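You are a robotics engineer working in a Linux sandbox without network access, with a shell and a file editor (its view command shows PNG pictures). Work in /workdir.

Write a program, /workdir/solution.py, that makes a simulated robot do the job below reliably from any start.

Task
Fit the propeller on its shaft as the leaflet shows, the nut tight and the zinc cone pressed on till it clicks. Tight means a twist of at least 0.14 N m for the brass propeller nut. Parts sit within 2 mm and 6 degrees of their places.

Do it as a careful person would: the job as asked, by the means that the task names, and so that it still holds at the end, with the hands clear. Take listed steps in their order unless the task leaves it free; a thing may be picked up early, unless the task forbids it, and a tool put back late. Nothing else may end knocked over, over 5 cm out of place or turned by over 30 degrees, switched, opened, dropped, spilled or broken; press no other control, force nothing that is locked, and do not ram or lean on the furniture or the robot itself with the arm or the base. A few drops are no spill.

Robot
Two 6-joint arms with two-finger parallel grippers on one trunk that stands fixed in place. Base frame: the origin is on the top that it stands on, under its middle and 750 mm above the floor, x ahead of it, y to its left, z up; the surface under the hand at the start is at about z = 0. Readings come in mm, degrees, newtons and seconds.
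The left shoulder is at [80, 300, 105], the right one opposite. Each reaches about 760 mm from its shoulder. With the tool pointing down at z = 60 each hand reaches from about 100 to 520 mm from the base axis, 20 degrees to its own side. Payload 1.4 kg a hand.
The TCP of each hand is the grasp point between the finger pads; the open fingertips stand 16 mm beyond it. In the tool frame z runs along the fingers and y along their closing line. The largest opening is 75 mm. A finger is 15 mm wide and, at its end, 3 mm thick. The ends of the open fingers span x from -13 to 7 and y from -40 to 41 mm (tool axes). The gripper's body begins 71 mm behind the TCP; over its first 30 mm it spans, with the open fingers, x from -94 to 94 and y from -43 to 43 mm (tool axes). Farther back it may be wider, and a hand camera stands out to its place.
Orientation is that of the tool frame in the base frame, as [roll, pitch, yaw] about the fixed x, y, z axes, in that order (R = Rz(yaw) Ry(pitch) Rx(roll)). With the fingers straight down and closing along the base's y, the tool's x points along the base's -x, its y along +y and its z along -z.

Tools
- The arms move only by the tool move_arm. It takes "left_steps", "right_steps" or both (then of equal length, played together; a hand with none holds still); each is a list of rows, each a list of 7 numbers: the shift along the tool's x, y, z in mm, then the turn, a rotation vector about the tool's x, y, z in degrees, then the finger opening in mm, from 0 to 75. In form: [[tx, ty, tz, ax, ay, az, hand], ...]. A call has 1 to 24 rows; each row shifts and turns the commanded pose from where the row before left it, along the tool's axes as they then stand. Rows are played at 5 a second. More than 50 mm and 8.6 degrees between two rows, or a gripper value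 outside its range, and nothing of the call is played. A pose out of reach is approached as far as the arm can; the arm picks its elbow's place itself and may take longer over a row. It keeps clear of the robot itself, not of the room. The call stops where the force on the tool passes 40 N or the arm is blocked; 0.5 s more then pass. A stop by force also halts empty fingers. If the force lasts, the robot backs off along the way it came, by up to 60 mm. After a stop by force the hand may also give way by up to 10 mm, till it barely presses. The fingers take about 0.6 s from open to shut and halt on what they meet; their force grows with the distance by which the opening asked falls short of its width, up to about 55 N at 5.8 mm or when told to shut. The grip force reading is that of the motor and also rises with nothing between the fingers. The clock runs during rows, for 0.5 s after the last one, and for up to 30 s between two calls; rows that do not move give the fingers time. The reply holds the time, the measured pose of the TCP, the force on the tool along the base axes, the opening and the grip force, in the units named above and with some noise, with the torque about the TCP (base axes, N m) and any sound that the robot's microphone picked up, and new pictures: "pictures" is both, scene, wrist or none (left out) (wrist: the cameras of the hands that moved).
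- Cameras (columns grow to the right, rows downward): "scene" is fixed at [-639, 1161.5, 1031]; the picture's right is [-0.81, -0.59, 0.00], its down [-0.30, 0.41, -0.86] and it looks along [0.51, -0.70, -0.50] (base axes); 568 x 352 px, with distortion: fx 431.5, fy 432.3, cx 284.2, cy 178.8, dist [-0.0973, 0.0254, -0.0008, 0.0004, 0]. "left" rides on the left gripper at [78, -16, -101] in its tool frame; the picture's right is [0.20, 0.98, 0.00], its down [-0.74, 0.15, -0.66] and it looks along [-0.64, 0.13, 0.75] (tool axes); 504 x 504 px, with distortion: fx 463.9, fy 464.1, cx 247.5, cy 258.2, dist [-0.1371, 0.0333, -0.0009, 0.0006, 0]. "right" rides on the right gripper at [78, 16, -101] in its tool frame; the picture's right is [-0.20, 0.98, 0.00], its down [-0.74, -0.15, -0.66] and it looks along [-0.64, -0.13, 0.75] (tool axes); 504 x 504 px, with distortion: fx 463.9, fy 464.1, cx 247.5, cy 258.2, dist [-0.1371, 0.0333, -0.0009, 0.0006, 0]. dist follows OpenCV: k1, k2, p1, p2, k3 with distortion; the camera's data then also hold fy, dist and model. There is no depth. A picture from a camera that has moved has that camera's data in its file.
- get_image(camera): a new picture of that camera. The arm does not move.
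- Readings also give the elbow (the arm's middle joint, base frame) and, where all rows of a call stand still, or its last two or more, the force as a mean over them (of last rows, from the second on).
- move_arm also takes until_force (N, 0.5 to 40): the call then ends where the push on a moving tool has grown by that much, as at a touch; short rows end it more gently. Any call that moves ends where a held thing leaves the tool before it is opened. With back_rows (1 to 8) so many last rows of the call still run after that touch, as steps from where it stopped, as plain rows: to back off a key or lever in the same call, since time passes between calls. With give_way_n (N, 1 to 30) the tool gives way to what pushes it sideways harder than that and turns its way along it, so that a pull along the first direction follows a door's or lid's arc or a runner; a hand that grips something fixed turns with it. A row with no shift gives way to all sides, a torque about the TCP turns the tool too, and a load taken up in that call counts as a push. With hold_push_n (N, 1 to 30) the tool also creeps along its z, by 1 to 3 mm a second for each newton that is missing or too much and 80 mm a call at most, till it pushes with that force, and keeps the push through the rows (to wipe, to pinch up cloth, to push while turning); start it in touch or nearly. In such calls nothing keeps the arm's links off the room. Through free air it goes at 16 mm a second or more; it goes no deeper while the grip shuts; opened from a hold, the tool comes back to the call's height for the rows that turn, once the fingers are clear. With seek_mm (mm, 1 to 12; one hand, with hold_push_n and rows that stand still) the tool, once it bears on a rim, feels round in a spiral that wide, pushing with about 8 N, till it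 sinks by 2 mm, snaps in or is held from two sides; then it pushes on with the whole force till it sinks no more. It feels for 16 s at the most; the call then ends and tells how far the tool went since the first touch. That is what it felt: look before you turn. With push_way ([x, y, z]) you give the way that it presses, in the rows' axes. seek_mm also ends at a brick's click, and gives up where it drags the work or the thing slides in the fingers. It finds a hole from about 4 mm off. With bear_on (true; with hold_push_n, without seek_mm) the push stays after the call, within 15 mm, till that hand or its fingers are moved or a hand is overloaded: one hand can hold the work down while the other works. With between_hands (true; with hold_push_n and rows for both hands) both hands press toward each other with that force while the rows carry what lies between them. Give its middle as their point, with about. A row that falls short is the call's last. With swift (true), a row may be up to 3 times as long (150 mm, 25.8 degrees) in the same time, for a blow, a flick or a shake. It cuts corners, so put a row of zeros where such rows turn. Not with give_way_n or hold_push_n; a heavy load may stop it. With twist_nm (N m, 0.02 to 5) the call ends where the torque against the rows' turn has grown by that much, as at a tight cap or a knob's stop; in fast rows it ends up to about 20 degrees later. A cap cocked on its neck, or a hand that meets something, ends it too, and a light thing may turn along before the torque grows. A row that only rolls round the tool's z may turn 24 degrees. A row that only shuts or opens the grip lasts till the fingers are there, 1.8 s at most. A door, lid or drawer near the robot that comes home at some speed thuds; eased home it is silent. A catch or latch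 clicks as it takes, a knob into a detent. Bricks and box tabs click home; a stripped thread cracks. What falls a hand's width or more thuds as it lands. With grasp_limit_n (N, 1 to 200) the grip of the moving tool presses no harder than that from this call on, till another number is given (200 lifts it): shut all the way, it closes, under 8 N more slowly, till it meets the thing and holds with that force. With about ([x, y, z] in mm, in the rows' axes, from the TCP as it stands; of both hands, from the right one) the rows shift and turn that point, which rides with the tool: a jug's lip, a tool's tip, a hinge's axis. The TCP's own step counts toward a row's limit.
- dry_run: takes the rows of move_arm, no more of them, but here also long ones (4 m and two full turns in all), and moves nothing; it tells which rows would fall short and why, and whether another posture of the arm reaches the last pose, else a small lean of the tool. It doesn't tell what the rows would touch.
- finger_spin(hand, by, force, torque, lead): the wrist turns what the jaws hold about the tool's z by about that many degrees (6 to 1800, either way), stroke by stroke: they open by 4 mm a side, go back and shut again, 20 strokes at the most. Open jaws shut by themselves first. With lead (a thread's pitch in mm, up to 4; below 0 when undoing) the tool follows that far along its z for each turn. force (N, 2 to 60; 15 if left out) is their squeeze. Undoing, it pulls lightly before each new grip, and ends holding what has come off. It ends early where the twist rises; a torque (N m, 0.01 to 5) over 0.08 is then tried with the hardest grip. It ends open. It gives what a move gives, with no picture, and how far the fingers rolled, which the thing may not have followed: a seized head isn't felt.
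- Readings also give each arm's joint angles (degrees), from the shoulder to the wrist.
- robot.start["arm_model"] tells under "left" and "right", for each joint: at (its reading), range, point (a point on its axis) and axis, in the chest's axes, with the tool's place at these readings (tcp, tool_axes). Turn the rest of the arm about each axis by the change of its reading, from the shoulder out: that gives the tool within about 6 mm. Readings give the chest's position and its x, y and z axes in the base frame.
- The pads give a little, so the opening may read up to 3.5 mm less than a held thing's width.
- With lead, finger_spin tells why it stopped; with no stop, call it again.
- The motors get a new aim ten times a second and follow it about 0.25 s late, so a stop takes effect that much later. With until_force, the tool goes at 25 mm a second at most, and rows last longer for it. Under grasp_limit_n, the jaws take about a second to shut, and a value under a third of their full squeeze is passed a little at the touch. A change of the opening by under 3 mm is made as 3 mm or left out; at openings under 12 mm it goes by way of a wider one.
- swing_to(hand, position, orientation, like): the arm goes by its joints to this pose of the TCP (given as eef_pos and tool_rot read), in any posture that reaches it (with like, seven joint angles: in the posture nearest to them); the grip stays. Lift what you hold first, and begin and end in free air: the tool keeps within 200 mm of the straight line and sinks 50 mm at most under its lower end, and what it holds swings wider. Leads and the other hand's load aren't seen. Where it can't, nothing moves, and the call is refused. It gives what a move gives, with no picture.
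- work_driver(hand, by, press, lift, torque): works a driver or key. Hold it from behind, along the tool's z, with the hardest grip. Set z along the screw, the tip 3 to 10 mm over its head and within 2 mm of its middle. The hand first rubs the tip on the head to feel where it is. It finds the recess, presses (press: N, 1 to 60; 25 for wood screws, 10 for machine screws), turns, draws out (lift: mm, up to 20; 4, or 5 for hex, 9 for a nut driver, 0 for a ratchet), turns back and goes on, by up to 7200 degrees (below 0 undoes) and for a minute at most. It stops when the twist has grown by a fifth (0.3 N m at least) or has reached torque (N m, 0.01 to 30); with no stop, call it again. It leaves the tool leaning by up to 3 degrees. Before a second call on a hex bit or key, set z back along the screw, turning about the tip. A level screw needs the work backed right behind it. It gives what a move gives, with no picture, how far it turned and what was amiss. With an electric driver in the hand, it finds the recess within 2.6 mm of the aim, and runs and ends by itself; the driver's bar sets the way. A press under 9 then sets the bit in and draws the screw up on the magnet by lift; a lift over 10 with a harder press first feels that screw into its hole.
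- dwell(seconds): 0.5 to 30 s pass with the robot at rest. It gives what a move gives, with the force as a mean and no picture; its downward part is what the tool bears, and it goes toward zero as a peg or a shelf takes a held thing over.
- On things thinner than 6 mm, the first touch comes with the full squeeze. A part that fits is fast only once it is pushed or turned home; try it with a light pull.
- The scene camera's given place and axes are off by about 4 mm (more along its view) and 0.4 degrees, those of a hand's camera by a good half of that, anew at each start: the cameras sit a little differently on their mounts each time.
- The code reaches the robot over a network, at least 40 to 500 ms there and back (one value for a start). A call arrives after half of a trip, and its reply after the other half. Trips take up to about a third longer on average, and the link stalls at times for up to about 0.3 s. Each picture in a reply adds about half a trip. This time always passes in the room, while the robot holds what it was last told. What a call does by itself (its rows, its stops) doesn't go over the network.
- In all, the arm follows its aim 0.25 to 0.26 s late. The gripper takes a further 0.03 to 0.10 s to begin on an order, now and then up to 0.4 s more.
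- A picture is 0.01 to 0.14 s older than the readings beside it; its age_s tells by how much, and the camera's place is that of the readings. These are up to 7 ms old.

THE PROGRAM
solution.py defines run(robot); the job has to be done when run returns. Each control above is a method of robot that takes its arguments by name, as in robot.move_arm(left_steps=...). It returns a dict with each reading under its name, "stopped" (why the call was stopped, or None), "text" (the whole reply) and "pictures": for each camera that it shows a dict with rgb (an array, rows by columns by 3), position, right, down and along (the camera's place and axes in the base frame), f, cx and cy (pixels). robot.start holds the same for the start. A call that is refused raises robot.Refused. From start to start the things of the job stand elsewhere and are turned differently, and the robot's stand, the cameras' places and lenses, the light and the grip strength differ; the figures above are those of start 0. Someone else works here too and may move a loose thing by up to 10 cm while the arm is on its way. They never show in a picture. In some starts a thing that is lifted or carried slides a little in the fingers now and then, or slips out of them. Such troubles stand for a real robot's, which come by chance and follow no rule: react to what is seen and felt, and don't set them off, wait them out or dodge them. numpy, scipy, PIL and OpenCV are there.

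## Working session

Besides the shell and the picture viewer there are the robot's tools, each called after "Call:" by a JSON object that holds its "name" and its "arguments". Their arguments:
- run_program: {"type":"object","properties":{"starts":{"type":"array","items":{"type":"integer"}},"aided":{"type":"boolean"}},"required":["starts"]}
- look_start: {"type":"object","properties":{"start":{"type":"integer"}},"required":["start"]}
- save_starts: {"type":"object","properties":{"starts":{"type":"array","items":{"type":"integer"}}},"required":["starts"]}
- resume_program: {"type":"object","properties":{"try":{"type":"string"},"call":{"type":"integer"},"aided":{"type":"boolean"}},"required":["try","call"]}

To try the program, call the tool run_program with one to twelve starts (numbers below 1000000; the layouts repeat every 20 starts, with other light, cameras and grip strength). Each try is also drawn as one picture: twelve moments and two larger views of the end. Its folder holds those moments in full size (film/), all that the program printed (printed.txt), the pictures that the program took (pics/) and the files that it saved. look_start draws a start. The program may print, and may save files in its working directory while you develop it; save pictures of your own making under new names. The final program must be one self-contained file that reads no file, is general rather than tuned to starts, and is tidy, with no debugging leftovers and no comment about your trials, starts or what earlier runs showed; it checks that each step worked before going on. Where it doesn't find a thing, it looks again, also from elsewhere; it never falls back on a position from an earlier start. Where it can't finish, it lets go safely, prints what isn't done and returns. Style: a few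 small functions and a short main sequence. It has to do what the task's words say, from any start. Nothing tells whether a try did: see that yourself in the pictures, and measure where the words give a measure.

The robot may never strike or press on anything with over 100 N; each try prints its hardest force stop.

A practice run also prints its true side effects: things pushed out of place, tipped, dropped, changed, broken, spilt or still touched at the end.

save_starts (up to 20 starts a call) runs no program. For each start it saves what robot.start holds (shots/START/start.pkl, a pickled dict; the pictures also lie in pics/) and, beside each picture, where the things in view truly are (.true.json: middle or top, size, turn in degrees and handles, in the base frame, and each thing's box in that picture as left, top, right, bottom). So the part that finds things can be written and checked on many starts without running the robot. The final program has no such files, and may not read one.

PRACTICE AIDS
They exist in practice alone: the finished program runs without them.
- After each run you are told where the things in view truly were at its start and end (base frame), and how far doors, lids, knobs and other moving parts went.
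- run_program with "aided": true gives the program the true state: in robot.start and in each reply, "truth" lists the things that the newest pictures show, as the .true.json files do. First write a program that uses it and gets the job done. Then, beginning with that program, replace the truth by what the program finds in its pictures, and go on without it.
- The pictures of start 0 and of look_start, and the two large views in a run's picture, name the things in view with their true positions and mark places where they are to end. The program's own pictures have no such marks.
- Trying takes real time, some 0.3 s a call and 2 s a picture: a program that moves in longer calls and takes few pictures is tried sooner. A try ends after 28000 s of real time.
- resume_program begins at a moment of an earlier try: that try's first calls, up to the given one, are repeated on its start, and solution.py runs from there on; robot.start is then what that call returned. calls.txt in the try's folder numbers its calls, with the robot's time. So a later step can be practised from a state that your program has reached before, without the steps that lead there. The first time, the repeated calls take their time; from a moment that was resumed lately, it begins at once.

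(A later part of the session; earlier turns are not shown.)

```bash
cd /workdir && cat src/i_fit.py
```

```text
# ---------------------------------------------------------------- putting a part on the shaft

THREAD_START, THREAD_PITCH = 11.5, 1.75


def see_shaft(bench, view):
    """How far from its known place the shaft appears in a view, as a shift; None if it doesn't show."""
    top = bench.stand.T @ up(TIP - 15)
    model = [body.moved(inv(top) @ thing.T, drawn=thing.name != "spacer") for thing in (bench.stand, *bench.parts)
             if thing not in bench.loose() for body in thing.model if body is not SHAFT]
    model.append(SHAFT.moved(up(15 - TIP)))
    T, score, _ = fit([view], model, snap(view, model, top, 7)[0], (2, 2, 2, .3, .3, .3), ((4, 3), (3, 2, 2)))
    log('   shaft', T[:3, 3] - top[:3, 3], 'score %.2f' % score)  #DEV
    note(view, model, T)  #DEV
    return T[:3, 3] - top[:3, 3] if score > .22 else None


def see_on_shaft(bench, view, part, heights, turns=(0,)):
    """Looks for a part at these heights over its seat; gives its pose as seen and its height, or None twice."""
    shift = see_shaft(bench, view)
    seat = pose(bench.stand.T[:3, 3] + (0 if shift is None else shift)) @ up(part.seat) @ spin("z", yaw_of(part.T))
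    fits = []
    for height, turn in product(heights, turns):
        model = part.model + [SHAFT.moved(up(-part.seat - height), drawn=False)] * (part.name != "cone")
        T = fit([view], model, seat @ up(height) @ spin("z", turn), (1, 1, 4, 2, 2, 10))[0]
        likely = norm((T - seat)[:2, 3]) < 4 and colour_match(view, part, T)[0] > .15
        fits.append((T, edge_match(view, model, T) * likely))
    T, score = best_of(fits)
    note(view, part.model, T)  #DEV
    log('   on shaft', part.name, parts_of(inv(seat) @ T), 'score %.2f' % score, 'true', true_offset(view.arm.reply, part))  #DEV
    return (T, (T - seat)[2, 3]) if score > (.5 if part.thin else .33) else (None, None)


def aim(bench, arm, part, hold, goal, shifts):
    """Looks at the held part over the shaft's tip; gives the hold, and the seat as it is seen from there."""
    lift = up(HOVER - part.seat)
    for _ in range(2):
        arm.slide(lift @ pose(np.mean(shifts or [[0, 0, 0]], 0)) @ goal @ hold)
        view = arm.look()
        hold = bench.held = in_hand(view, part, hold)
        view.hide(apply(arm.pose() @ inv(hold), part.skin))
        shows = view.at(view.free, view.pixel(apply(bench.stand.T, [[0, 0, TIP - 6]])))[0]
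        shift = see_shaft(bench, view) if shows else None
        shifts += [] if shift is None else [shift]
        log('   aim', part.name, (arm.pose() @ inv(hold) - pose(np.mean(shifts or [[0, 0, 0]], 0)) @ goal)[:3, 3] + [0, 0, part.seat], 'yaw %.0f' % yaw_of(arm.pose()), 'true', true_offset(arm.reply, part))  #DEV
    return hold, pose(np.mean(shifts or [[0, 0, 0]], 0)) @ goal


def height_of(arm, hold, seat):
    return (arm.pose() @ inv(hold) - seat)[2, 3]


def wiggle(arm, hold, radius, twist):
    """Works the held part down a little, in circles."""
    s = np.linspace(0, 1, 25)[1:]
    swell, phase = np.minimum(1, 5 * np.minimum(s, 1 - s)), 6 * np.pi * s
    shifts = np.c_[radius * swell * np.cos(phase), radius * swell * np.sin(phase), -5 * s]
    path = pose(shifts) @ arm.pose() @ inv(hold) @ spin("z", twist * np.sin(2 * np.pi * s)) @ hold
    arm.follow(arm.joints(path), 1.6, until_force=12)


def find_hole(bench, arm, part, hold):
    """Brings the part over the shaft's tip; where it lands on the tip, tries round about. Gives hold and seat."""
    goal, on_tip = seat_for(bench, arm, part, hold)[0], TIP - part.seat
    bench.go(arm, up(HOVER + 5 - part.seat) @ goal @ hold, part, hold)
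    step, shifts = 1.8 if part.seat > 130 else 4.5, []
    for way in [0, 0], [-1, 0], [1, 0], [0, 1], [0, -1], [-2, 0], [2, 0]:
        hold, seat = aim(bench, arm, part, hold, goal, shifts)
        seat = pose(step * apply(spin("z", yaw_of(seat @ hold)), [[*way, 0]])[0]) @ seat
        arm.approach(up(on_tip + 3) @ seat @ hold)
        log('   over', way, (arm.pose() @ inv(hold) - seat)[:3, 3], 'true', true_offset(arm.reply, part))  #DEV
        free = arm.sink(11, 1, 5)
        if 2 < on_tip - height_of(arm, hold, seat) < (6 if free else 9):
            wiggle(arm, hold, 1.2, 0)
            arm.sink(max(height_of(arm, hold, seat) - on_tip + 8, 1), 1, 6)
        log('   then', (arm.pose() @ inv(hold) - seat)[:3, 3] - [0, 0, on_tip], 'true', true_offset(arm.reply, part))  #DEV
        if height_of(arm, hold, seat) < on_tip - 6:
            return hold, seat
        arm.slide(up(8) @ arm.pose())
    raise Trouble(f"the {part.name} did not go over the shaft")


def lower(bench, arm, part, hold, seat):
    """Takes the part down the shaft, as far as it slides and the hand can follow."""
    heights = np.arange(height_of(arm, hold, seat), THREAD_START if part.name == "nut" else 0, -.5)
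    placed = pose(bench.stand.T[:3, 3] + up(part.seat)[:3, 3] - seat[:3, 3]) @ seat
    free = np.cumprod(room(arm, arm.joints(up(heights) @ placed @ hold), [bench.stand]) > -1) if len(heights) else []
    bottom = height_of(arm, hold, seat) - .5 * sum(free)
    for _ in range(10):
        arm.sink(height_of(arm, hold, seat) - bottom + .5, 2.5, 6)
        log('   height %.1f of %.1f' % (height_of(arm, hold, seat), bottom), 'true', true_offset(arm.reply, part))  #DEV
        if height_of(arm, hold, seat) < bottom + 5:
            return
        wiggle(arm, hold, 1.8, 6 * (part.name == "sleeve"))
        if height_of(arm, hold, seat) < bottom + 1:
            return


def press(arm):
    """Pushes the held cone down till it clicks; False if it doesn't."""
    for force in (20, 26, 32):
        if "snap" not in arm.heard and "click" not in arm.heard:
            arm.sink(12 + force / 4, 2, force)
            log('   pressed', arm.reply.get('heard'), arm.read('contact_force'))  #DEV
    if arm.read("contact_force")[2] > 10:
        arm.slide(up(2) @ arm.pose())
    return "snap" in arm.heard or "click" in arm.heard


def let_go(bench, arm, part):
    """Opens the hand and draws it off upward."""
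    arm.fingers(max(part.opening, arm.opening))
    bench.held = None
    rise(arm, height=HOVER + part.height / 2 if bench.on_shaft(arm.pose(), 40) else 70)


def put_on(bench, part):
    arm, hold = fetch(bench, part)
    arm.heard = ""
    hold, seat = find_hole(bench, arm, part, hold)
    if part.name == "cone":
        part.home = press(arm)
    else:
        lower(bench, arm, part, hold, seat)
    part.T = pose(bench.stand.T[:3, 3]) @ up(part.seat) @ spin("z", yaw_of(seat))
    let_go(bench, arm, part)


def make_safe(bench, part):
    """After trouble: lets go of the part where the shaft bears it, or else puts it down, and lifts the hand."""
    for arm in list(bench.out):
        if bench.held is not None:
            part.T, part.lost = arm.pose() @ inv(bench.held), True
            if arm.holding() and not (bench.on_shaft(part.T) and part.T[2, 3] < TIP - 4):
                put_down(bench, arm, part, bench.held)
        let_go(bench, arm, part)


def shaft_view(bench, part):
    """A picture of the shaft and of a part's place on it."""
    target = bench.stand.T[:3, 3] + [0, 0, (TIP + part.seat + part.height) / 2]
    return bench.view_of(next(iter(bench.out)), target, 240, 0, 10)


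def is_down(bench, part):
    """Whether a part that was let go at the shaft has reached its seat; the nut, its thread."""
    if part.T is None or not bench.on_shaft(part.T, 30):
        return False
    view, rest = shaft_view(bench, part), THREAD_START if part.name == "nut" else 0
    T, height = see_on_shaft(bench, view, part, [rest])
    if T is None:
        T, height = see_on_shaft(bench, view, part, np.arange(0, TIP + 2 - part.seat, 3.), (0, 30))
    part.lost = T is None
    if not part.lost:
        part.seen_at(pose(bench.stand.T[:3, 3]) @ up(part.seat + height) @ spin("z", yaw_of(T)))
    return not part.lost and height < rest + 3 and (part.home or part.name != "cone")


# ---------------------------------------------------------------- turning a part on the shaft

TIGHT, WIDE, BLADES_ON_LEAFLET = .4, 54, 90


def stroke_for(bench, part, opening):
    """The arm and hold that turn a seated part farthest at a time, and the range of the hand's yaw."""
    options = []
    for arm, pitch in product(bench.arms, range(15, 46, 5)):
        hold, yaws = up(part.grip + 1) @ tool([0, 0, 0], 0, pitch) @ pose(-PINCH), np.arange(-112, 113, 2.)
        yaws += arm.bearing(part.centre())
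        hands = pose(bench.stand.T[:3, 3]) @ up(part.seat) @ spin("z", yaws) @ hold
        usable = np.isfinite(strain(arm, hands, 35))
        things = bench.things(arm, part, bench.other_hand, *bench.parts[2:])
        usable[usable] = room(arm, arm.joints(hands[usable]), things, opening) > 8
        for run in np.split(yaws, np.flatnonzero(~usable)):
            if len(run) > 1:
                span = run[-1] - run[1]
                stroke = 120 if span >= 122 else 60
                middle = np.clip(arm.bearing(part.centre()), run[1] + stroke / 2, run[-1] - stroke / 2)
                merit = min(span, stroke + 10) - abs(pitch - 28) / 3 - abs(middle - arm.bearing(part.centre())) / 4
                options.append(((arm, hold, middle - stroke / 2, middle + stroke / 2), merit))
    if not options:
        raise Trouble(f"no hand can turn the {part.name}")
    return best_of(options)[0]


def swing(arm, foot, yaw):
    """Turns the gripped part, bearing on it lightly. Gives the angle, clockwise, and whether the twist ended it."""
    s, start = np.linspace(0, 1, 25)[1:], yaw_of(arm.pose())
    turn = spin("z", wrap(yaw - start) * s)
    free = arm.follow(arm.joints(pose(foot) @ up(-s) @ turn @ pose(-foot) @ arm.pose()), twist_nm=TIGHT)
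    return wrap(start - yaw_of(arm.pose())), not free


def see_seated(bench, arm, part):
    """Updates the height and turn of a part on the shaft; gives its foot as it is seen from the hand."""
    for _ in range(2):
        view = arm.look()
        T, height = see_on_shaft(bench, view, part, part.T[2, 3] - part.seat + np.array([0, 2, -2]), (0, 20, -20))
        if T is not None:
            part.T = pose(bench.stand.T[:3, 3]) @ up(part.seat + height) @ spin("z", yaw_of(T))
            return T[:3, 3]
        arm.slide(up(6) @ arm.pose())
    raise Trouble(f"the {part.name} is not seen on the shaft")


def blades_lack(bench, view):
    """Finds the blades by their rims; gives the turn that they lack to stand over the plate as on the leaflet."""
    propeller, shift, fits = bench.parts[1], see_shaft(bench, view), []
    for T in pose([0, 0, 0] if shift is None else shift) @ propeller.T @ spin("z", np.arange(-55, 61, 5)):
        shown = view.at(view.free, view.pixel(apply(T, BLADE_RIMS[0]))) > 0
        fits.append(align({view: [v[shown] for v in BLADE_RIMS]}, T, T, (2, 2, 2, .5, .5, 6), (8, 5, 3, 2))[:2])
    T, score = best_of(fits)
    log('   blades score %.2f' % score, 'yaw %.1f' % yaw_of(T), 'wrong %.2f' % max(s for U, s in fits if abs(wrap(yaw_of(U) - yaw_of(T), 120)) > 4), 'true', true_offset(view.arm.reply, propeller))  #DEV
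    if score < .27:
        raise Trouble("the blades are not seen")
    propeller.T = pose(propeller.T[:3, 3]) @ spin("z", yaw_of(T))
    return wrap(yaw_of(bench.stand.T) + BLADES_ON_LEAFLET - yaw_of(T))


def set_blades(bench, propeller):
    """Turns the propeller by its hub until the blades stand as on the leaflet."""
    top = [part for part in bench.parts if part.fitted][-1]
    if abs(blades_lack(bench, shaft_view(bench, top))) < 2.5:
        return
    arm, hold, least, most = stroke_for(bench, propeller, OPEN)
    log('   strokes', arm.side, 'pitch %.0f' % (180 - tilt_of(hold)), least, most)  #DEV
    middle, arm.opening = (least + most) / 2, OPEN
    bench.go(arm, up(50) @ pose(propeller.T[:3, 3]) @ spin("z", middle) @ hold)
    for stroke in range(8):
        arm.slide(up(12) @ pose(propeller.T[:3, 3]) @ spin("z", middle) @ hold)
        foot = see_seated(bench, arm, top) - [0, 0, top.seat - propeller.seat]
        lack = blades_lack(bench, arm.look())
        log('   blades lack %.1f' % lack, 'true', true_offset(arm.reply, propeller), TRUE['stand']['yaw'])  #DEV
        if abs(lack) < 1.5 + stroke / 3:
            return let_go(bench, arm, propeller)
        turn = np.clip(lack, least - most, most - least)
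        for height in (12, 0):
            arm.slide(up(height) @ pose(foot) @ spin("z", middle - turn / 2) @ hold, 12, until_force=12)
        arm.fingers(0)
        turned, _ = swing(arm, foot, yaw_of(arm.pose()) + turn)
        log('   turned %.0f of %.0f' % (-turned, turn), arm.read('gripper_width'), arm.read('contact_force'))  #DEV
        propeller.T = propeller.T @ spin("z", -turned)
        arm.fingers(OPEN)
        arm.slide(up(12) @ arm.pose())
    raise Trouble("the blades did not come to stand as on the leaflet")


def by_flats(nut, foot, hold, most):
    """The hand's pose at the nut's flats, turned back as far as it may be."""
    return pose(foot) @ spin("z", most + 4 - (most + 4 - yaw_of(nut.T) - 30) % 60) @ hold


def tighten(bench, nut):
    """Turns the nut down stroke by stroke, until it has twice withstood the full twist on its seat."""
    arm, hold, least, most = stroke_for(bench, nut, WIDE)
    log('   strokes', arm.side, 'pitch %.0f' % (180 - tilt_of(hold)), least, most)  #DEV
    foot, stops, doubt = nut.T[:3, 3], 0, True
    bench.go(arm, up(30) @ by_flats(nut, foot, hold, most))
    arm.opening = WIDE
    for stroke in range(80):
        arm.slide(by_flats(nut, foot, hold, most))
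        if doubt or stroke % 4 == 0:
            foot = see_seated(bench, arm, nut)
        if stops >= 2 and nut.T[2, 3] < nut.seat + 2.6:
            return let_go(bench, arm, nut)
        if stops > 4:
            raise Trouble("the nut jammed before it was down")
        arm.slide(by_flats(nut, foot, hold, most), 5)
        doubt = abs(arm.fingers(0) - nut.width + 1) > 1.8
        if not doubt:
            turned, doubt = swing(arm, foot, least)
            log('   stroke', stroke, 'w', arm.read('gripper_width'), 'turned %.0f' % turned, doubt, 'M', arm.read('ft_torque') * 100, 'F', arm.read('contact_force'), 'true', true_offset(arm.reply, nut))  #DEV
            stops = stops * (turned < 20) + doubt
            sunk = up(-min(THREAD_PITCH * turned / 360, max(nut.T[2, 3] - nut.seat, 0)))
            foot, nut.T = apply(sunk, [foot])[0], sunk @ pose(nut.T[:3, 3]) @ spin("z", yaw_of(arm.pose()) - 30)
        else: log('   not flats', arm.read('gripper_width'))  #DEV
        arm.fingers(WIDE)
    raise Trouble("the nut did not come tight")
```

```bash
cd /workdir && cat src/h_take.py
```

```text
# ---------------------------------------------------------------- taking a part

TIP = SHAFT.z[-1]
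HOVER = TIP + 14
WAY_IN = [(35, 60), (9, 60), (9, 20), (9, 0)]  # Stages of a low approach: height, and distance back along the fingers.
LEVELS = [body.z[-1] for body in (BOARD[0], STAND[0])] + [0]


def update_parts(bench, view, but=None):
    """Checks the loose parts that a view should show, and looks in it for those that are lost."""
    for part in [part for part in bench.loose() if part is not but and not part.lost]:
        if colour_match(view, part, part.T)[2] > .9 and not hidden(part.centre(), view.eye(), bench.screens()):
            track(view, part)
    known = [part for part in bench.loose() if not part.lost]
    for part, poses in spot_parts(bench, [view], [part for part in bench.loose() if part.lost]).items():
        for T, score in poses[::-1]:
            if score > .33 and all(norm(part.centre(T) - other.centre()) > 20 for other in known):
                log('   found', part.name, part.centre(T), 'tilt %.0f score %.2f' % (tilt_of(T), score))  #DEV
                part.seen_at(T)


def confirm(bench, part, yaw):
    """Has a close look at a part, and a second one from the side unless it plainly stands upright."""
    arm = bench.arms_for(part.centre())[0]
    bearing = arm.bearing(part.centre())
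    step = 55 * np.sign(bearing - arm.bearing(bench.boards[arm].T[:3, 3]))
    if part.height < 15 and tilt_of(part.T) > 60:
        yaw += wrap(np.degrees(np.arctan2(*part.T[1::-1, 2])) - bearing, 180) - step / 2
    view = bench.view_of(arm, part.centre(), 240, yaw, 0)
    score = track(view, part, 10, least=.3)
    update_parts(bench, view, but=part)
    if not part.lost and (score < .6 or tilt_of(part.T) > 9):
        part.lost = examine(view, bench.view_of(arm, part.centre(), 200, yaw + step, 10), part) < .43
    return not part.lost


def locate(bench, part):
    """Makes sure where a part lies. If it isn't where it was, looks for it all over the table, nearby first."""
    last = bench.boards[bench.right].T[:3, 3] if part.T is None else part.centre()
    by_stand = apply(bench.stand.T @ spin("z", np.arange(0, 360, 72)), [[65, 0, 15]])[:, 0]
    aims = sorted([*by_stand, *grid([160, 310, 460], np.arange(-450, 451, 150), [0])], key=lambda aim: norm(aim - last))
    yaw = 0
    for aim in [last * [1, 1, 0], *aims]:
        if not part.lost and confirm(bench, part, yaw):
            return
        aim, yaw = aim + RANDOM.uniform(-20, 20, 3) * [1, 1, 0], RANDOM.uniform(-30, 30)
        update_parts(bench, bench.view_of(bench.arms_for(aim)[0], aim, 300, yaw, -5))
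    raise Trouble(f"the {part.name} was not found")


def holds(part, pitches):
    """Hand poses in a part's frame, and how poor each is."""
    hexagon = part.period == 60
    yaw, pitch, shallow = grid(np.arange(0, 360, 30 if hexagon else 10), pitches, [0, 2, 4]).T
    height = part.grip + np.where(np.abs(pitch) > 110, -shallow, shallow)
    hands = up(height) @ tool([0, 0, 0], yaw, pitch) @ pose(-PINCH)
    cost = np.abs(np.abs(pitch) - part.pitch) / 15 + shallow / 2
    by_corners = hexagon & (yaw % 60 == 0)
    return hands, np.where(by_corners & (tilt_of(part.T) < 60), np.inf, cost)


def strain(arm, hands, lift):
    """How awkward it is to reach these poses and to rise from them; infinite where the arm can't."""
    spare = np.minimum(arm.spare(hands), arm.spare(up(lift) @ hands))
    q = np.nan_to_num(arm.joints(hands))
    failures = sum(4 * np.exp(-(norm(q - failed, axis=-1) / 25) ** 2) for failed in arm.failed)
    return np.where(spare > 2, 5 / np.maximum(spare, 2) + np.abs(q[..., 4:]) @ [1 / 40, 1 / 80] + failures, np.inf)


def crowding(bench, arm, part, hands):
    """How tight it is for the open hand at these poses and above them; infinite where it would touch."""
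    others = bench.things(arm, part, bench.other_hand, *bench.supports)
    q = arm.joints(up([0, 10, 25, 50])[:, None] @ hands)
    gap = room(arm, q, others, part.opening).min(0)
    below = room(arm, q[0], bench.supports, part.opening)
    return np.where((gap > 0) & (below > -1), 6 / (np.maximum(gap, 0) + 2) + np.maximum(1 - below, 0), np.inf)


def cheapest(bench, arm, part, hands, cost, lift, count):
    """Of hand poses with a cost, those that can be used: their indices and whole costs, the cheapest first."""
    cost = np.where(tilt_of(hands) > 115, cost + strain(arm, hands, lift), np.inf)
    kept = np.argsort(cost)[:min(count, np.isfinite(cost).sum())]
    if len(kept):
        cost[kept] += crowding(bench, arm, part, hands[kept])
    return sorted([(k, cost[k]) for k in kept if np.isfinite(cost[k])], key=lambda pair: pair[1])


def seat_for(bench, arm, part, hold):
    """The pose in which a part so held is best put on the shaft, and its cost."""
    yaws = np.arange(0, 360, 10.)
    if part.name == "sleeve":
        yaws = yaw_of(bench.parts[1].T) + np.arange(0, 360, 90)
    seats, low = pose(bench.stand.T[:3, 3]) @ up(part.seat) @ spin("z", yaws), max(75 - part.seat, 10)
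    for k, cost in cheapest(bench, arm, part, up(low) @ seats @ hold, 0 * yaws, HOVER + 5 - part.seat - low, 8):
        return seats[k], cost
    return None, np.inf


def free_spots(bench, arm, part):
    """A few places on an arm's board that are handy and far from other things."""
    places = apply(bench.boards[arm].T, grid(np.arange(-80, 81, 20), np.arange(-70, 71, 20), [9]))
    taken = [apply(thing.T, thing.skin) for thing in [bench.stand, bench.leaflet, bench.boards[arm], *bench.parts]
             if thing.T is not None and thing is not part]
    taken = np.vstack(taken)
    free = norm(places[:, None, :2] - taken[taken[:, 2] > 10, :2], axis=-1).min(1)
    merit, spots = np.minimum(free, 70) - np.abs(norm(places - arm.base, axis=1) - 290) / 8, []
    for place in places[np.argsort(-merit)]:
        if all(norm(place - spot) > 40 for spot in spots):
            spots.append(place)
    return np.array(spots[:3])


def rest_for(bench, arm, part, hold):
    """The pose in which a part so held is best put down to be taken anew, and its cost."""
    tilts = [*np.linspace(-part.topples, part.topples, 5), *part.lying, *np.negative(part.lying)]
    spot, yaw, tilt = grid(range(3), np.arange(-120, 121, 15), tilts).T
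    places = free_spots(bench, arm, part)[spot.astype(int)]
    rests = spin("z", arm.bearing(places[0]) + yaw) @ spin("y", tilt) @ spin("z", -yaw_of(hold))
    rests = pose(places - part.centre(rests) * [1, 1, 0]) @ up(-part.lowest(rests)) @ rests
    cost = spot / 2 + np.where(np.abs(tilt) <= part.topples, np.abs(tilt) / 15, 6 + 5 * np.abs(np.cos(np.radians(yaw))))
    for k, cost in cheapest(bench, arm, part, rests @ hold, cost, 70, 80):
        return rests[k], cost
    return None, np.inf


def choose_hold(bench, arm, part, pitches, goal_for):
    """The best hold on a part as it lies that also serves at a goal; None if there is none."""
    ways, cost = holds(part, pitches)
    gap = clearance(apply(part.T, part.face), 0, bench.supports + [bench.stand])
    hands = up(-gap * (abs(gap) < 12)) @ part.T @ ways
    tall = [other for other in bench.loose() if other.height > 20 and other is not part]
    cost = cost + 3 * hidden(part.centre(), (up(12) @ hands @ arm.mount)[:, :3, 3], tall)
    best, least = None, np.inf
    usable = cheapest(bench, arm, part, hands, cost, 70, 900)
    for k, cost in usable[::len(usable) // 60 + 1]:
        if cost < least and (cost := cost + goal_for(bench, arm, part, ways[k])[1]) < least:
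            best, least = ways[k], cost
    log('   plan', part.name, goal_for.__name__, len(usable), 'cost %.1f' % least, '' if best is None else ('pitch %.0f' % (180 - tilt_of(best)), apply(best, [PINCH])[0] - [0, 0, part.grip], arm.joints(part.T @ best)))  #DEV
    return best


def in_hand(view, part, hold):
    """The hand's pose in the frame of the part that it holds; the part may have slid or tipped in the fingers."""
    hand, fits = view.arm.hand(view.q), []
    for tilt in (0, -8, 8, -16, 16, -28, 28):
        guess = hand @ pose(PINCH) @ spin("y", tilt) @ pose(-PINCH) @ inv(hold)
        for T in (guess, snap(view, part.model, guess, 7)[0]):
            T = fit([view], part.model, T, (3, 1, 3, 3, 6, 6), ((10, 7, 5), (5, 3), (3, 2, 2)), hand)[0]
            fits.append((T, edge_match(view, part.model, T) - .03 * (tilt != 0)))
        if best_of(fits)[1] > .55:
            break
    T, score = best_of(fits)
    log('   in hand', part.name, parts_of(pose(-PINCH) @ inv(hand) @ T @ hold @ pose(PINCH)), 'score %.2f' % score)  #DEV
    note(view, part.model, T)  #DEV
    if score < .25:
        raise Trouble(f"the {part.name} is not seen in the fingers")
    return inv(T) @ hand


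def pick(bench, arm, part, hold):
    """Picks a part up by a hold; gives the hold that came of it."""
    over = part.T @ hold
    bench.go(arm, up(max(85 - over[2, 3], 35)) @ over)
    arm.opening = part.opening
    for height in (35, 12):
        arm.slide(up(height) @ part.T @ hold)
        track(arm.look(), part, 4, least=.28)
        if part.lost:
            raise Trouble(f"the {part.name} is not where it was")
    arm.slide(part.T @ hold, 4, until_force=10)
    if part.thin and (hold @ pose(PINCH))[2, 3] > part.grip + 1:
        arm.sink(4, 1, 3)
    log('   at grasp, miss', (part.T @ hold)[:3, 3] - arm.pose()[:3, 3])  #DEV
    planned, hold = hold, inv(part.T) @ arm.pose()
    bench.held = hold
    if not -4 < arm.fingers(0) - part.width < (5 if part.period == 60 and tilt_of(part.T) > 60 else 1):
        arm.fingers(part.opening)
        arm.failed.append(arm.joints(part.T @ planned))
        raise Trouble(f"the {part.name} was not gripped")
    rise(arm, apply(inv(hold), part.skin), HOVER if bench.on_shaft(part.T) else 70)
    return in_hand(arm.look(), part, hold)


def put_down(bench, arm, part, hold):
    rest = rest_for(bench, arm, part, hold)[0]
    if rest is None:
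        raise Trouble(f"there is no place to put the {part.name} down")
    log('   put down', part.name, part.centre(rest), 'tilt %.0f' % tilt_of(rest))  #DEV
    bench.go(arm, up(65) @ rest @ hold, part, hold)
    arm.slide(up(7) @ rest @ hold, 15)
    arm.sink(12, 1.5, 4)
    arm.fingers(part.opening)
    bench.held = None
    upright = pose(part.centre(rest) * [1, 1, 0] + [0, 0, 9]) @ spin("z", yaw_of(rest))
    part.seen_at(upright if tilt_of(rest) < part.topples + 5 else rest)


def open_ways(bench, arm, part):
    """Shifts by which a part can slide, and how unhandy the place is where each leaves it."""
    shifts = apply(spin("z", np.arange(0, 360, 15)), np.outer(np.arange(0, 101, 10), [1, 0, 0]))
    gaps = clearance(apply(up(4) @ part.T, part.skin) + shifts[..., None, :], 0, bench.things(arm, part))
    shifts = shifts[:, 3::2][np.cumprod(gaps > min(gaps[0, 0], 0) - 2, 1)[:, 3::2] > 0]
    from_stand, from_arm = (norm(part.centre() + shifts - place, axis=1) for place in (bench.stand.T[:3, 3], arm.base))
    return shifts, np.abs(from_arm - 290) / 30 - np.minimum(from_stand, 190) / 10


def touches(part, shifts, pushing):
    """Places for the fingertips to move a part by these shifts: behind it to push it, or else on top of it."""
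    points, count = apply(part.T, part.face) - part.centre(), len(shifts)
    if pushing:
        aside = -unit(shifts) * (10 - (points @ unit(shifts).T).min(0))[:, None]
        return (part.centre() + aside) * [1, 1, 0] + np.outer(RANDOM.choice(LEVELS, count), [0, 0, 1])
    aside = RANDOM.normal(size=(count, 3)) * [1, 1, 0] * (part.width / 2 - 9) / 2
    return part.centre() + aside + [0, 0, points[:, 2].max()]


def plan_rake(bench, arm, part, pushing):
    """A pose of the shut hand and a shift by which it brings the part into the open; None if there is none."""
    shifts, cost = open_ways(bench, arm, part)
    if not len(shifts):
        return None
    drawn = RANDOM.integers(len(shifts), size=30000)
    yaw, pitch, roll = RANDOM.uniform(0, [360, 60, 360], (len(drawn), 3)).T
    places, shifts = touches(part, shifts[drawn], pushing), shifts[drawn]
    hands = tool(places, yaw, pitch) @ spin("z", roll) @ up(-16)
    cost = cost[drawn] + strain(arm, hands, 10) + pitch / 10 + pushing * places[:, 2] / 5
    kept = np.flatnonzero(np.isfinite(cost) & (places[:, 2] < apply(part.T, part.skin)[:, 2].max() + 2 - 4 * pushing))
    others = bench.things(arm, part, bench.other_hand)
    for (height, back), share in [*product([(2, 0)], (0, 1, .5)), *product(WAY_IN[:-1], (0, 1))]:
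        stage = pose(share * shifts[kept] + [0, 0, height]) @ hands[kept] @ up(-back)
        kept, stage = kept[arm.spare(stage) > 2], stage[arm.spare(stage) > 2]
        kept = kept[room(arm, arm.joints(stage), others + [part] * (pushing and not share), 1) > 0]
    for k in sorted(kept, key=cost.__getitem__)[:1]:
        return hands[k], pose(shifts[k])


def rake(bench, part):
    """Brings a part that can't be gripped where it lies into the open, by pushing or by drawing it, in turn."""
    part.pushed = not part.pushed
    for pushing, arm in product((part.pushed, not part.pushed), bench.arms_for(part.centre())):
        if plan := plan_rake(bench, arm, part, pushing):
            break
    else:
        raise Trouble(f"the {part.name} can't be reached")
    hand, shift = pose(-part.centre()) @ plan[0], plan[1]
    log('   rake', arm.side, 'push' if pushing else 'draw', part.centre(), apply(hand, [[0, 0, 16]])[0], shift[:3, 3], 'pitch %.0f' % (180 - tilt_of(hand)), arm.joints(plan[0]))  #DEV
    arm.fingers(0)
    way_in = [up(height) @ plan[0] @ up(-back) for height, back in WAY_IN]
    bench.go(arm, way_in[0])
    for stage in way_in[1:-1]:
        arm.slide(stage)
    track(arm.look(), part, 4, least=.28)
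    arm.slide(up(9) @ pose(part.centre()) @ hand, 5, until_force=10)
    arm.sink(14 if pushing else 25, 1.5, 4)
    start = up(0 if pushing else -3) @ arm.pose()
    arm.follow(arm.joints(pose(np.linspace(0, shift[:3, 3], 9)) @ start), 5, until_force=15)
    part.T, end = shift @ part.T, arm.pose()
    for height, back in WAY_IN[::-1]:
        arm.slide(up(height) @ end @ up(-back))


def fetch(bench, part):
    """Takes a part so that it can be put on the shaft, if need be by putting it down better first."""
    for _ in range(6):
        for other in [other for other in bench.loose() if other.lost and other is not part] + [part]:
            locate(bench, other)
        choices = [(seat_for, np.arange(20, part.steepest + 1, 5)), (rest_for, np.arange(-175, 181, 5))]
        for (goal_for, pitches), arm in product(choices, bench.arms_for(part.centre())):
            hold = choose_hold(bench, arm, part, pitches, goal_for)
            if hold is not None:
                break
        else:
            rake(bench, part)
            continue
        hold = bench.held = pick(bench, arm, part, hold)
        if 12 < 180 - tilt_of(hold) < part.steepest + 7 and seat_for(bench, arm, part, hold)[0] is not None:
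            return arm, hold
        put_down(bench, arm, part, hold)
    raise Trouble(f"the {part.name} could not be taken well")
```

```bash
cd /workdir && cat src/f_parts.py src/g_bench.py
```

```text
# ---------------------------------------------------------------- finding the parts

class Part(Thing):
    """A part to be fitted.

    `seat` is the height of its foot on the shaft. It is `width` wide where it is best pinched: at the height `grip`,
    with the fingers raised by `pitch`, or by `steepest` at most. It may be found at the `tilts`, and comes to stand if
    it is let go at a tilt under `topples`, or to lie on its side from the tilts `lying`. `period` is its symmetry.
    """

    def __init__(self, name, model, colour, seat, width, grip, pitch=30, steepest=45, tilts=(0, 25, 90), topples=48,
                 lying=(), period=0, solid=None):
        super().__init__(name, model, colour, solid, margin=3)
        self.seat, self.width, self.grip, self.pitch, self.steepest = seat, width, grip, pitch, steepest
        self.topples, self.lying, self.period = topples, lying, period
        self.height = max(body.z[-1] for body in model)
        self.opening, self.thin = min(width + 16, OPEN), self.height < 6
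        self.face = np.vstack([body.surface(3, 1) for body in model if not body.hole])
        self.size = np.ptp(self.face[:, :2]) * .8 if solid else width
        self.rests = [spin("z", way) @ spin("y", tilt) @ spin("z", yaw) for tilt in tilts
                      for way in (range(0, 360, 30) if tilt % 180 else [0]) for yaw in np.arange(0, period or 1, 22.5)]
        self.lost, self.pushed, self.home, self.fitted = True, False, False, False

    def lowest(self, T):
        return apply(T, self.face)[..., 2].min(-1)

    def centre(self, T=None):
        return ((self.T if T is None else T) @ up(self.height / 2))[..., :3, 3]

    def seen_at(self, T):
        """Takes note of its pose; one that is nearly upright is taken as upright."""
        if tilt_of(T) < 9:
            T = pose(self.centre(T)) @ spin("z", yaw_of(T)) @ up(-self.height / 2)
        self.T, self.lost = T, False


def make_parts():
    return [Part("thrust washer", ring(19.4, 9, 8.85, 1.5), "brass", 50, 38, 8, 40),
            Part("propeller", PROPELLER, "grey", 59, 56, 50, tilts=(0, 18), topples=5, period=360,
                 solid=[rod(28, 0, 56), Body([(8, 82), (12, 91), (18, 96), (24, 97), (39, 97)])]),
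            Part("sleeve", SLEEVE, "orange", 71, 40, 50.5, 35, 55, (0, 20, 55, 80, 180), topples=6,
                 lying=(79, 108), period=90),
            Part("spacer", ring(15.2, 8, 8.8, 1.2), "grey", 124, 30, 7.5),
            Part("lock washer", ring(15.92, 2.5, 6.4, .9), "grey", 132, 32, 2.5, tilts=(0, 25)),
            Part("nut", NUT, "brass", 134.5, 25, 9, tilts=(0, 30, 90), topples=44, period=60),
            Part("cone", CONE, "grey", 148, 32, 8, tilts=(0, 25, 122), topples=42, lying=[122])]


def best_of(scored):
    return max(scored, key=lambda pair: pair[1])


def edge_match(view, model, T):
    """Share of a model's edges that the picture shows, with all directions counting alike."""
    pixels, normals = view.trace(T, *view.outline(model, T))
    if len(pixels) < 12:
        return 0.
    distance, clear = view.nearest_edges(pixels, normals, 2)
    way = (np.arctan2(normals[:, 1], normals[:, 0]) * 6 / np.pi % 6).astype(int) % 6
    counts = np.bincount(way, minlength=6)
    shares = np.bincount(way, clear * np.exp(-(distance / 1.2) ** 2), 6) / (counts + 1)
    return shares.sum() / max((counts > 1).sum(), 4)


def colour_match(view, part, T):
    """Shares of the part's face and of a band round it that have its colour, and the share of it that is in view."""
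    pixels, hull = view.pixel(apply(T, part.face)), view.hull(apply(T, part.face))
    band = (cv2.dilate(hull, np.ones((21, 21))) - cv2.dilate(hull, np.ones((9, 9)))) & view.free
    mask, shown = view.mask(part.colour), view.at(view.free, pixels).mean()
    return view.at(mask, pixels).mean() / (shown + 1e-6), (mask * band).sum() / (band.sum() + 1), shown


def judge(view, part, T):
    """How well a part lying at this pose explains the picture, from 0 to 1."""
    inside, outside, shown = colour_match(view, part, T)
    colour = np.clip(.5 + inside, 0, 1) * (1 - .6 * outside)
    return edge_match(view, part.model, T) * colour * min(1, shown / .8)


def recognise(view, part, spot):
    """Poses in which the part fits the patch at `spot`, with their scores."""
    pixel, guesses = view.pixel([spot]), []
    for rest in part.rests:
        rest = pose(-apply(rest, part.face).mean(0)) @ rest
        place = view.on_level(pixel, (9 if rest[2, 2] > .99 else 2) - part.lowest(rest))[0]
        guesses.append(snap(view, part.model, pose(place) @ rest, .35 * part.size))
    guesses = guesses[:1] + sorted(guesses[1:], key=lambda guess: -guess[1])[:6]
    fits = [fit([view], part.model, T, (8, 8, 5, 8, 8, 15))[0] for T, _ in guesses]
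    aloft = [max(0, part.lowest(T) - 18, -part.lowest(T)) for T in fits]
    return [(T, judge(view, part, T) * np.exp(-(a / 14) ** 2)) for T, a in zip(fits, aloft)]


def examine(first, second, part):
    """Settles how a part lies from two views; gives its score."""
    guesses, scored = [(part.T, second, first)], []
    for one, other in (first, second), (second, first):
        guesses += [(T, other, one) for T, score in recognise(one, part, part.centre()) if score > .25]
    for guess, one, other in guesses:
        T = fit([one], part.model, snap(one, part.model, guess, 9)[0], (4, 4, 4, 8, 8, 10))[0]
        U = fit([other], part.model, snap(other, part.model, T, 6)[0], (3, 3, 3, 3, 3, 4))[0]
        scored.append((T if one is second else U, np.sqrt(judge(one, part, T) * judge(other, part, U))))
    T, score = best_of(scored)
    log('   examine', part.name, part.centre(T), 'tilt %.0f score %.2f' % (tilt_of(T), score), sorted([(round(float(s), 2), round(tilt_of(U))) for U, s in scored])[::-1][1:4], 'true', [(t['centre'], t['tilt']) for t in [truth(second.arm.reply, KEY[part.name])] if t])  #DEV
    note(second, part.model, T)  #DEV
    part.seen_at(T)
    return score


def track(view, part, spread=6, least=.35):
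    """Finds a part again near where it was, and gives its score; if it isn't there, it counts as lost."""
    fits = [fit([view], part.model, guess, (spread, spread, spread, 5, 5, 8))[0]
            for guess in (part.T, snap(view, part.model, part.T, 2 * spread)[0])]
    T, score = best_of([(T, judge(view, part, T)) for T in fits])
    log('   track', part.name, part.centre(T), 'tilt %.0f score %.2f' % (tilt_of(T), score))  #DEV
    note(view, part.model, T)  #DEV
    part.lost = score < least
    if not part.lost:
        part.seen_at(T)
    return score


# ---------------------------------------------------------------- the bench

class Bench:
    """The arms, and all that is known about what stands before them."""

    def __init__(self, robot):
        self.robot = robot  #DEV
        self.arms = self.left, self.right = Arm(robot, "left"), Arm(robot, "right")
        self.stand = Thing("stand", STAND, "blue", STAND + BOLTS + [rod(80, 0, 14, 4, longer=-10)], margin=1)
        self.leaflet = Thing("leaflet", LEAFLET, "grey", [rod(141, -90, 0, 4, longer=69, at=LEAFLET[0].at)], margin=5)
        self.boards = {arm: Thing("board", BOARD, "wood", BOARD + PEGS[arm.side]) for arm in self.arms}
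        self.table = Thing("table", [rod(1000, -99, 0, 4)], T=pose())
        self.supports = [self.table, *self.boards.values()]
        self.lid = Thing("what loose parts may reach up to", [rod(1000, -99, 55, 4)], T=pose())
        self.parts, self.out, self.held = make_parts(), set(self.arms), None
        self.robot_parts = [Thing("arm's foot", [rod(62, 0, 150)], T=pose(arm.base)) for arm in self.arms]
        self.robot_parts.append(Thing("trunk", [rod(70, 0, 400)], T=pose()))
        self.other_hand = Thing("other hand", [Body([(-230, 100), (-70, 100), (16, 45)], 4)])
        self.unseen = [Thing("what is not seen yet", [rod(600, 0, 80, 4)], T=pose()),
                       Thing("what is not seen yet", [rod(100, 0, 300, 4, longer=500)], T=pose([560, 0, 0]))]

    def loose(self):
        return [part for part in self.parts if not part.fitted]

    def things(self, arm, *but):
        """All that an arm has to keep clear of."""
        self.other_hand.T = self.other(arm).pose()
        known = [self.stand, self.leaflet, *self.supports, *self.parts, *self.robot_parts, *self.unseen]
        return [thing for thing in known + [self.other_hand] if thing not in but]

    def on_shaft(self, T, within=8):
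        return norm((T - self.stand.T)[:2, 3]) < within

    def other(self, arm):
        return self.right if arm is self.left else self.left

    def arms_for(self, point):
        """The arms, the nearer one first."""
        return sorted(self.arms, key=lambda arm: norm(point - arm.base))

    def go(self, arm, hand, part=None, hold=None):
        """Brings a hand, and the part that it holds, to a pose, high over what lies about."""
        if self.other(arm) in self.out:
            self.park(self.other(arm))
        self.out.add(arm)
        load = None if part is None else apply(inv(hold), part.skin)
        rise(arm, load)
        travel(arm, hand, self.things(arm, part) + [self.lid], load)

    def park(self, arm):
        rise(arm)
        travel(arm, high_pose(arm, -20), self.things(arm) + [self.lid])
        self.out.discard(arm)

    def screens(self):
        """What may stand in the way of a view."""
        return [part for part in self.parts if part.fitted and part.name == "propeller"]

    def view_of(self, arm, target, distance, yaw=0, pitch=10):
        """A picture of a place, taken by this arm or, if it can't get a view, by the other."""
        for arm in arm, self.other(arm):
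            things = self.things(arm, self.other_hand) + [self.lid]
            arm.opening = OPEN
            for hand in viewpoints(arm, np.array(target, float), things, self.screens(), distance, yaw, pitch)[:1]:
                self.go(arm, hand)
                return arm.look()
        return arm.look()


def rise(arm, load=None, height=70):
    """Lifts the fingertips, and what they carry, straight up to a height."""
    points = np.vstack([finger_corners(arm.opening)[:, 0].reshape(-1, 3), *([] if load is None else [load])])
    lack = height - apply(arm.pose(), points)[:, 2].min()
    if lack > 3:
        arm.slide(up(lack) @ arm.pose(), 15)


def high_pose(arm, inward, pitch=15):
    """The hand drawn in, higher than the shaft, swung by `inward` toward the middle."""
    return pose(arm.base) @ spin("z", -arm.sign * inward) @ tool([155, 0, 192], 0, pitch)


def find_stand(bench, arm):
    """A first measurement of the stand; once its place is known, the arm looks there."""
    for k, (pitch, inward) in enumerate(product((15, 25), (50, 30, 70, 60, 40, 15))):
        if bench.stand.T is None:
            arm.follow([arm.joints(high_pose(arm, inward, pitch))])
            view = arm.look()
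        else:
            view = bench.view_of(arm, bench.stand.T[:3, 3] + [0, 0, 45], 360, 15 * k * (-1) ** k, pitch)
        if first := sight_stand(view, bench.stand):
            return first
    raise Trouble("the shaft stand was not found")


def measure_stand(bench, arm, sights):
    """Looks at the stand from several sides, which also shows how far the arm's readings are off."""
    sights.append(find_stand(bench, arm))
    for distance, yaw, pitch in ((270, 0, 10), (250, 50, 10), (250, -50, 10), (330, 0, 25)):
        calibrate(bench.arms, sights)
        view = bench.view_of(arm, bench.stand.T[:3, 3] + [0, 0, 45], distance, yaw, pitch)
        sights += filter(None, [sight_stand(view, bench.stand)])
    calibrate(bench.arms, sights)


def face_stand(stand, views):
    """Settles which side of the stand is its front, the one with the lettering."""
    def lettering(T):
        return sum(np.median(view.at(view.contrasts.max(0), view.pixel(apply(T, LETTERING)))) for view in views)

    stand.T = max(stand.T, stand.T @ spin("z", 180), key=lettering)


def measure_board(bench, arm, sights, aims):
    """Finds an arm's board and looks it over; gives the views."""
    travel(arm, high_pose(arm, 0), bench.things(arm))
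    board, views = bench.boards[arm], [arm.look()]
    earlier = [s[0] for s in sights if s[0].arm is arm]
    board.T = hunt(views + earlier, board, pose([290, arm.base[1], 0]), (50, 90, 2, .3, .3, 8))
    views += [bench.view_of(arm, board.T[:3, 3] + aim, 300, 0, -5) for aim in aims]
    board.T = hunt(views, board, board.T, (15, 15, 2, .3, .3, 3))
    sights += filter(None, [sight(view, board, [board.T], .04) for view in views])
    return views


def in_reach(bench, spot):
    """Whether a loose part could lie there: not in the leaflet, the stand's boss or the robot."""
    solid = [bench.leaflet, *bench.robot_parts]
    return clearance(np.r_[spot[:2], 30][None], 0, solid) > -8 and norm(spot[:2] - bench.stand.T[:2, 3]) > 40


def spot_parts(bench, views, parts):
    """Finds the parts in the views; gives, for each, its likely poses with their scores, the best first."""
    found = []
    for view in views:
        view.place()
        boss = view.hull(apply(bench.stand.T, BOSS.surface(10)))
        for part in parts:
            for spot in spots(view, view.mask(part.colour) * (1 - boss), part.size, 9 + part.height / 3)[:8]:
                if in_reach(bench, spot):
                    T, score = best_of(recognise(view, part, spot))
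                    found.append((score * (1.15 - norm(T[:3, 3] - view.eye()) / 1500), part, T))
    found.sort(key=lambda f: -f[0])
    kept = []
    for score, part, T in found:
        if score > .25 and all(norm(part.centre(T) - other.centre(U)) > 22 for _, other, U in kept):
            kept.append((score, part, T))
    return {part: [(T, score) for score, other, T in kept if other is part] for part in parts}


def find_parts(bench, views, parts):
    for part, poses in spot_parts(bench, views, parts).items():
        if poses:
            part.seen_at(poses[0][0])


def survey(bench):
    """Finds everything on the bench."""
    sights, propeller = [], bench.parts[1]
    for arm in bench.arms:
        arm.slide(high_pose(arm, 0), 35)
    bench.park(bench.right)
    measure_stand(bench, bench.left, sights)
    left_views = measure_board(bench, bench.left, sights, [(20, -110, 0), (20, 0, 0)])
    bench.park(bench.left)
    bench.out.add(bench.right)
    measure_stand(bench, bench.right, sights)
    aims = [(-60, -100, 0), (-60, 100, 0), (110, 100, 0), (110, 0, 0), (110, -100, 0)]
    right_views = measure_board(bench, bench.right, sights, aims)
    calibrate(bench.arms, sights)
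    stand_views = [view for view, thing, *_ in sights if thing is bench.stand]
    views = left_views + right_views + stand_views
    for view in views:
        view.place()
    face_stand(bench.stand, stand_views)
    bench.leaflet.T = hunt(views, bench.leaflet, pose([560, 25, 0]), (40, 90, .5, .1, .5, 4))
    find_parts(bench, left_views, [propeller])
    find_parts(bench, right_views, [part for part in bench.parts if part is not propeller])
    beyond = [pose([300, board.T[1, 3] + 950 * arm.sign, 0]) for arm, board in bench.boards.items()]
    bench.unseen = [Thing("what stands beside the boards", [rod(600, 0, 120, 4)], T=T) for T in beyond]
```

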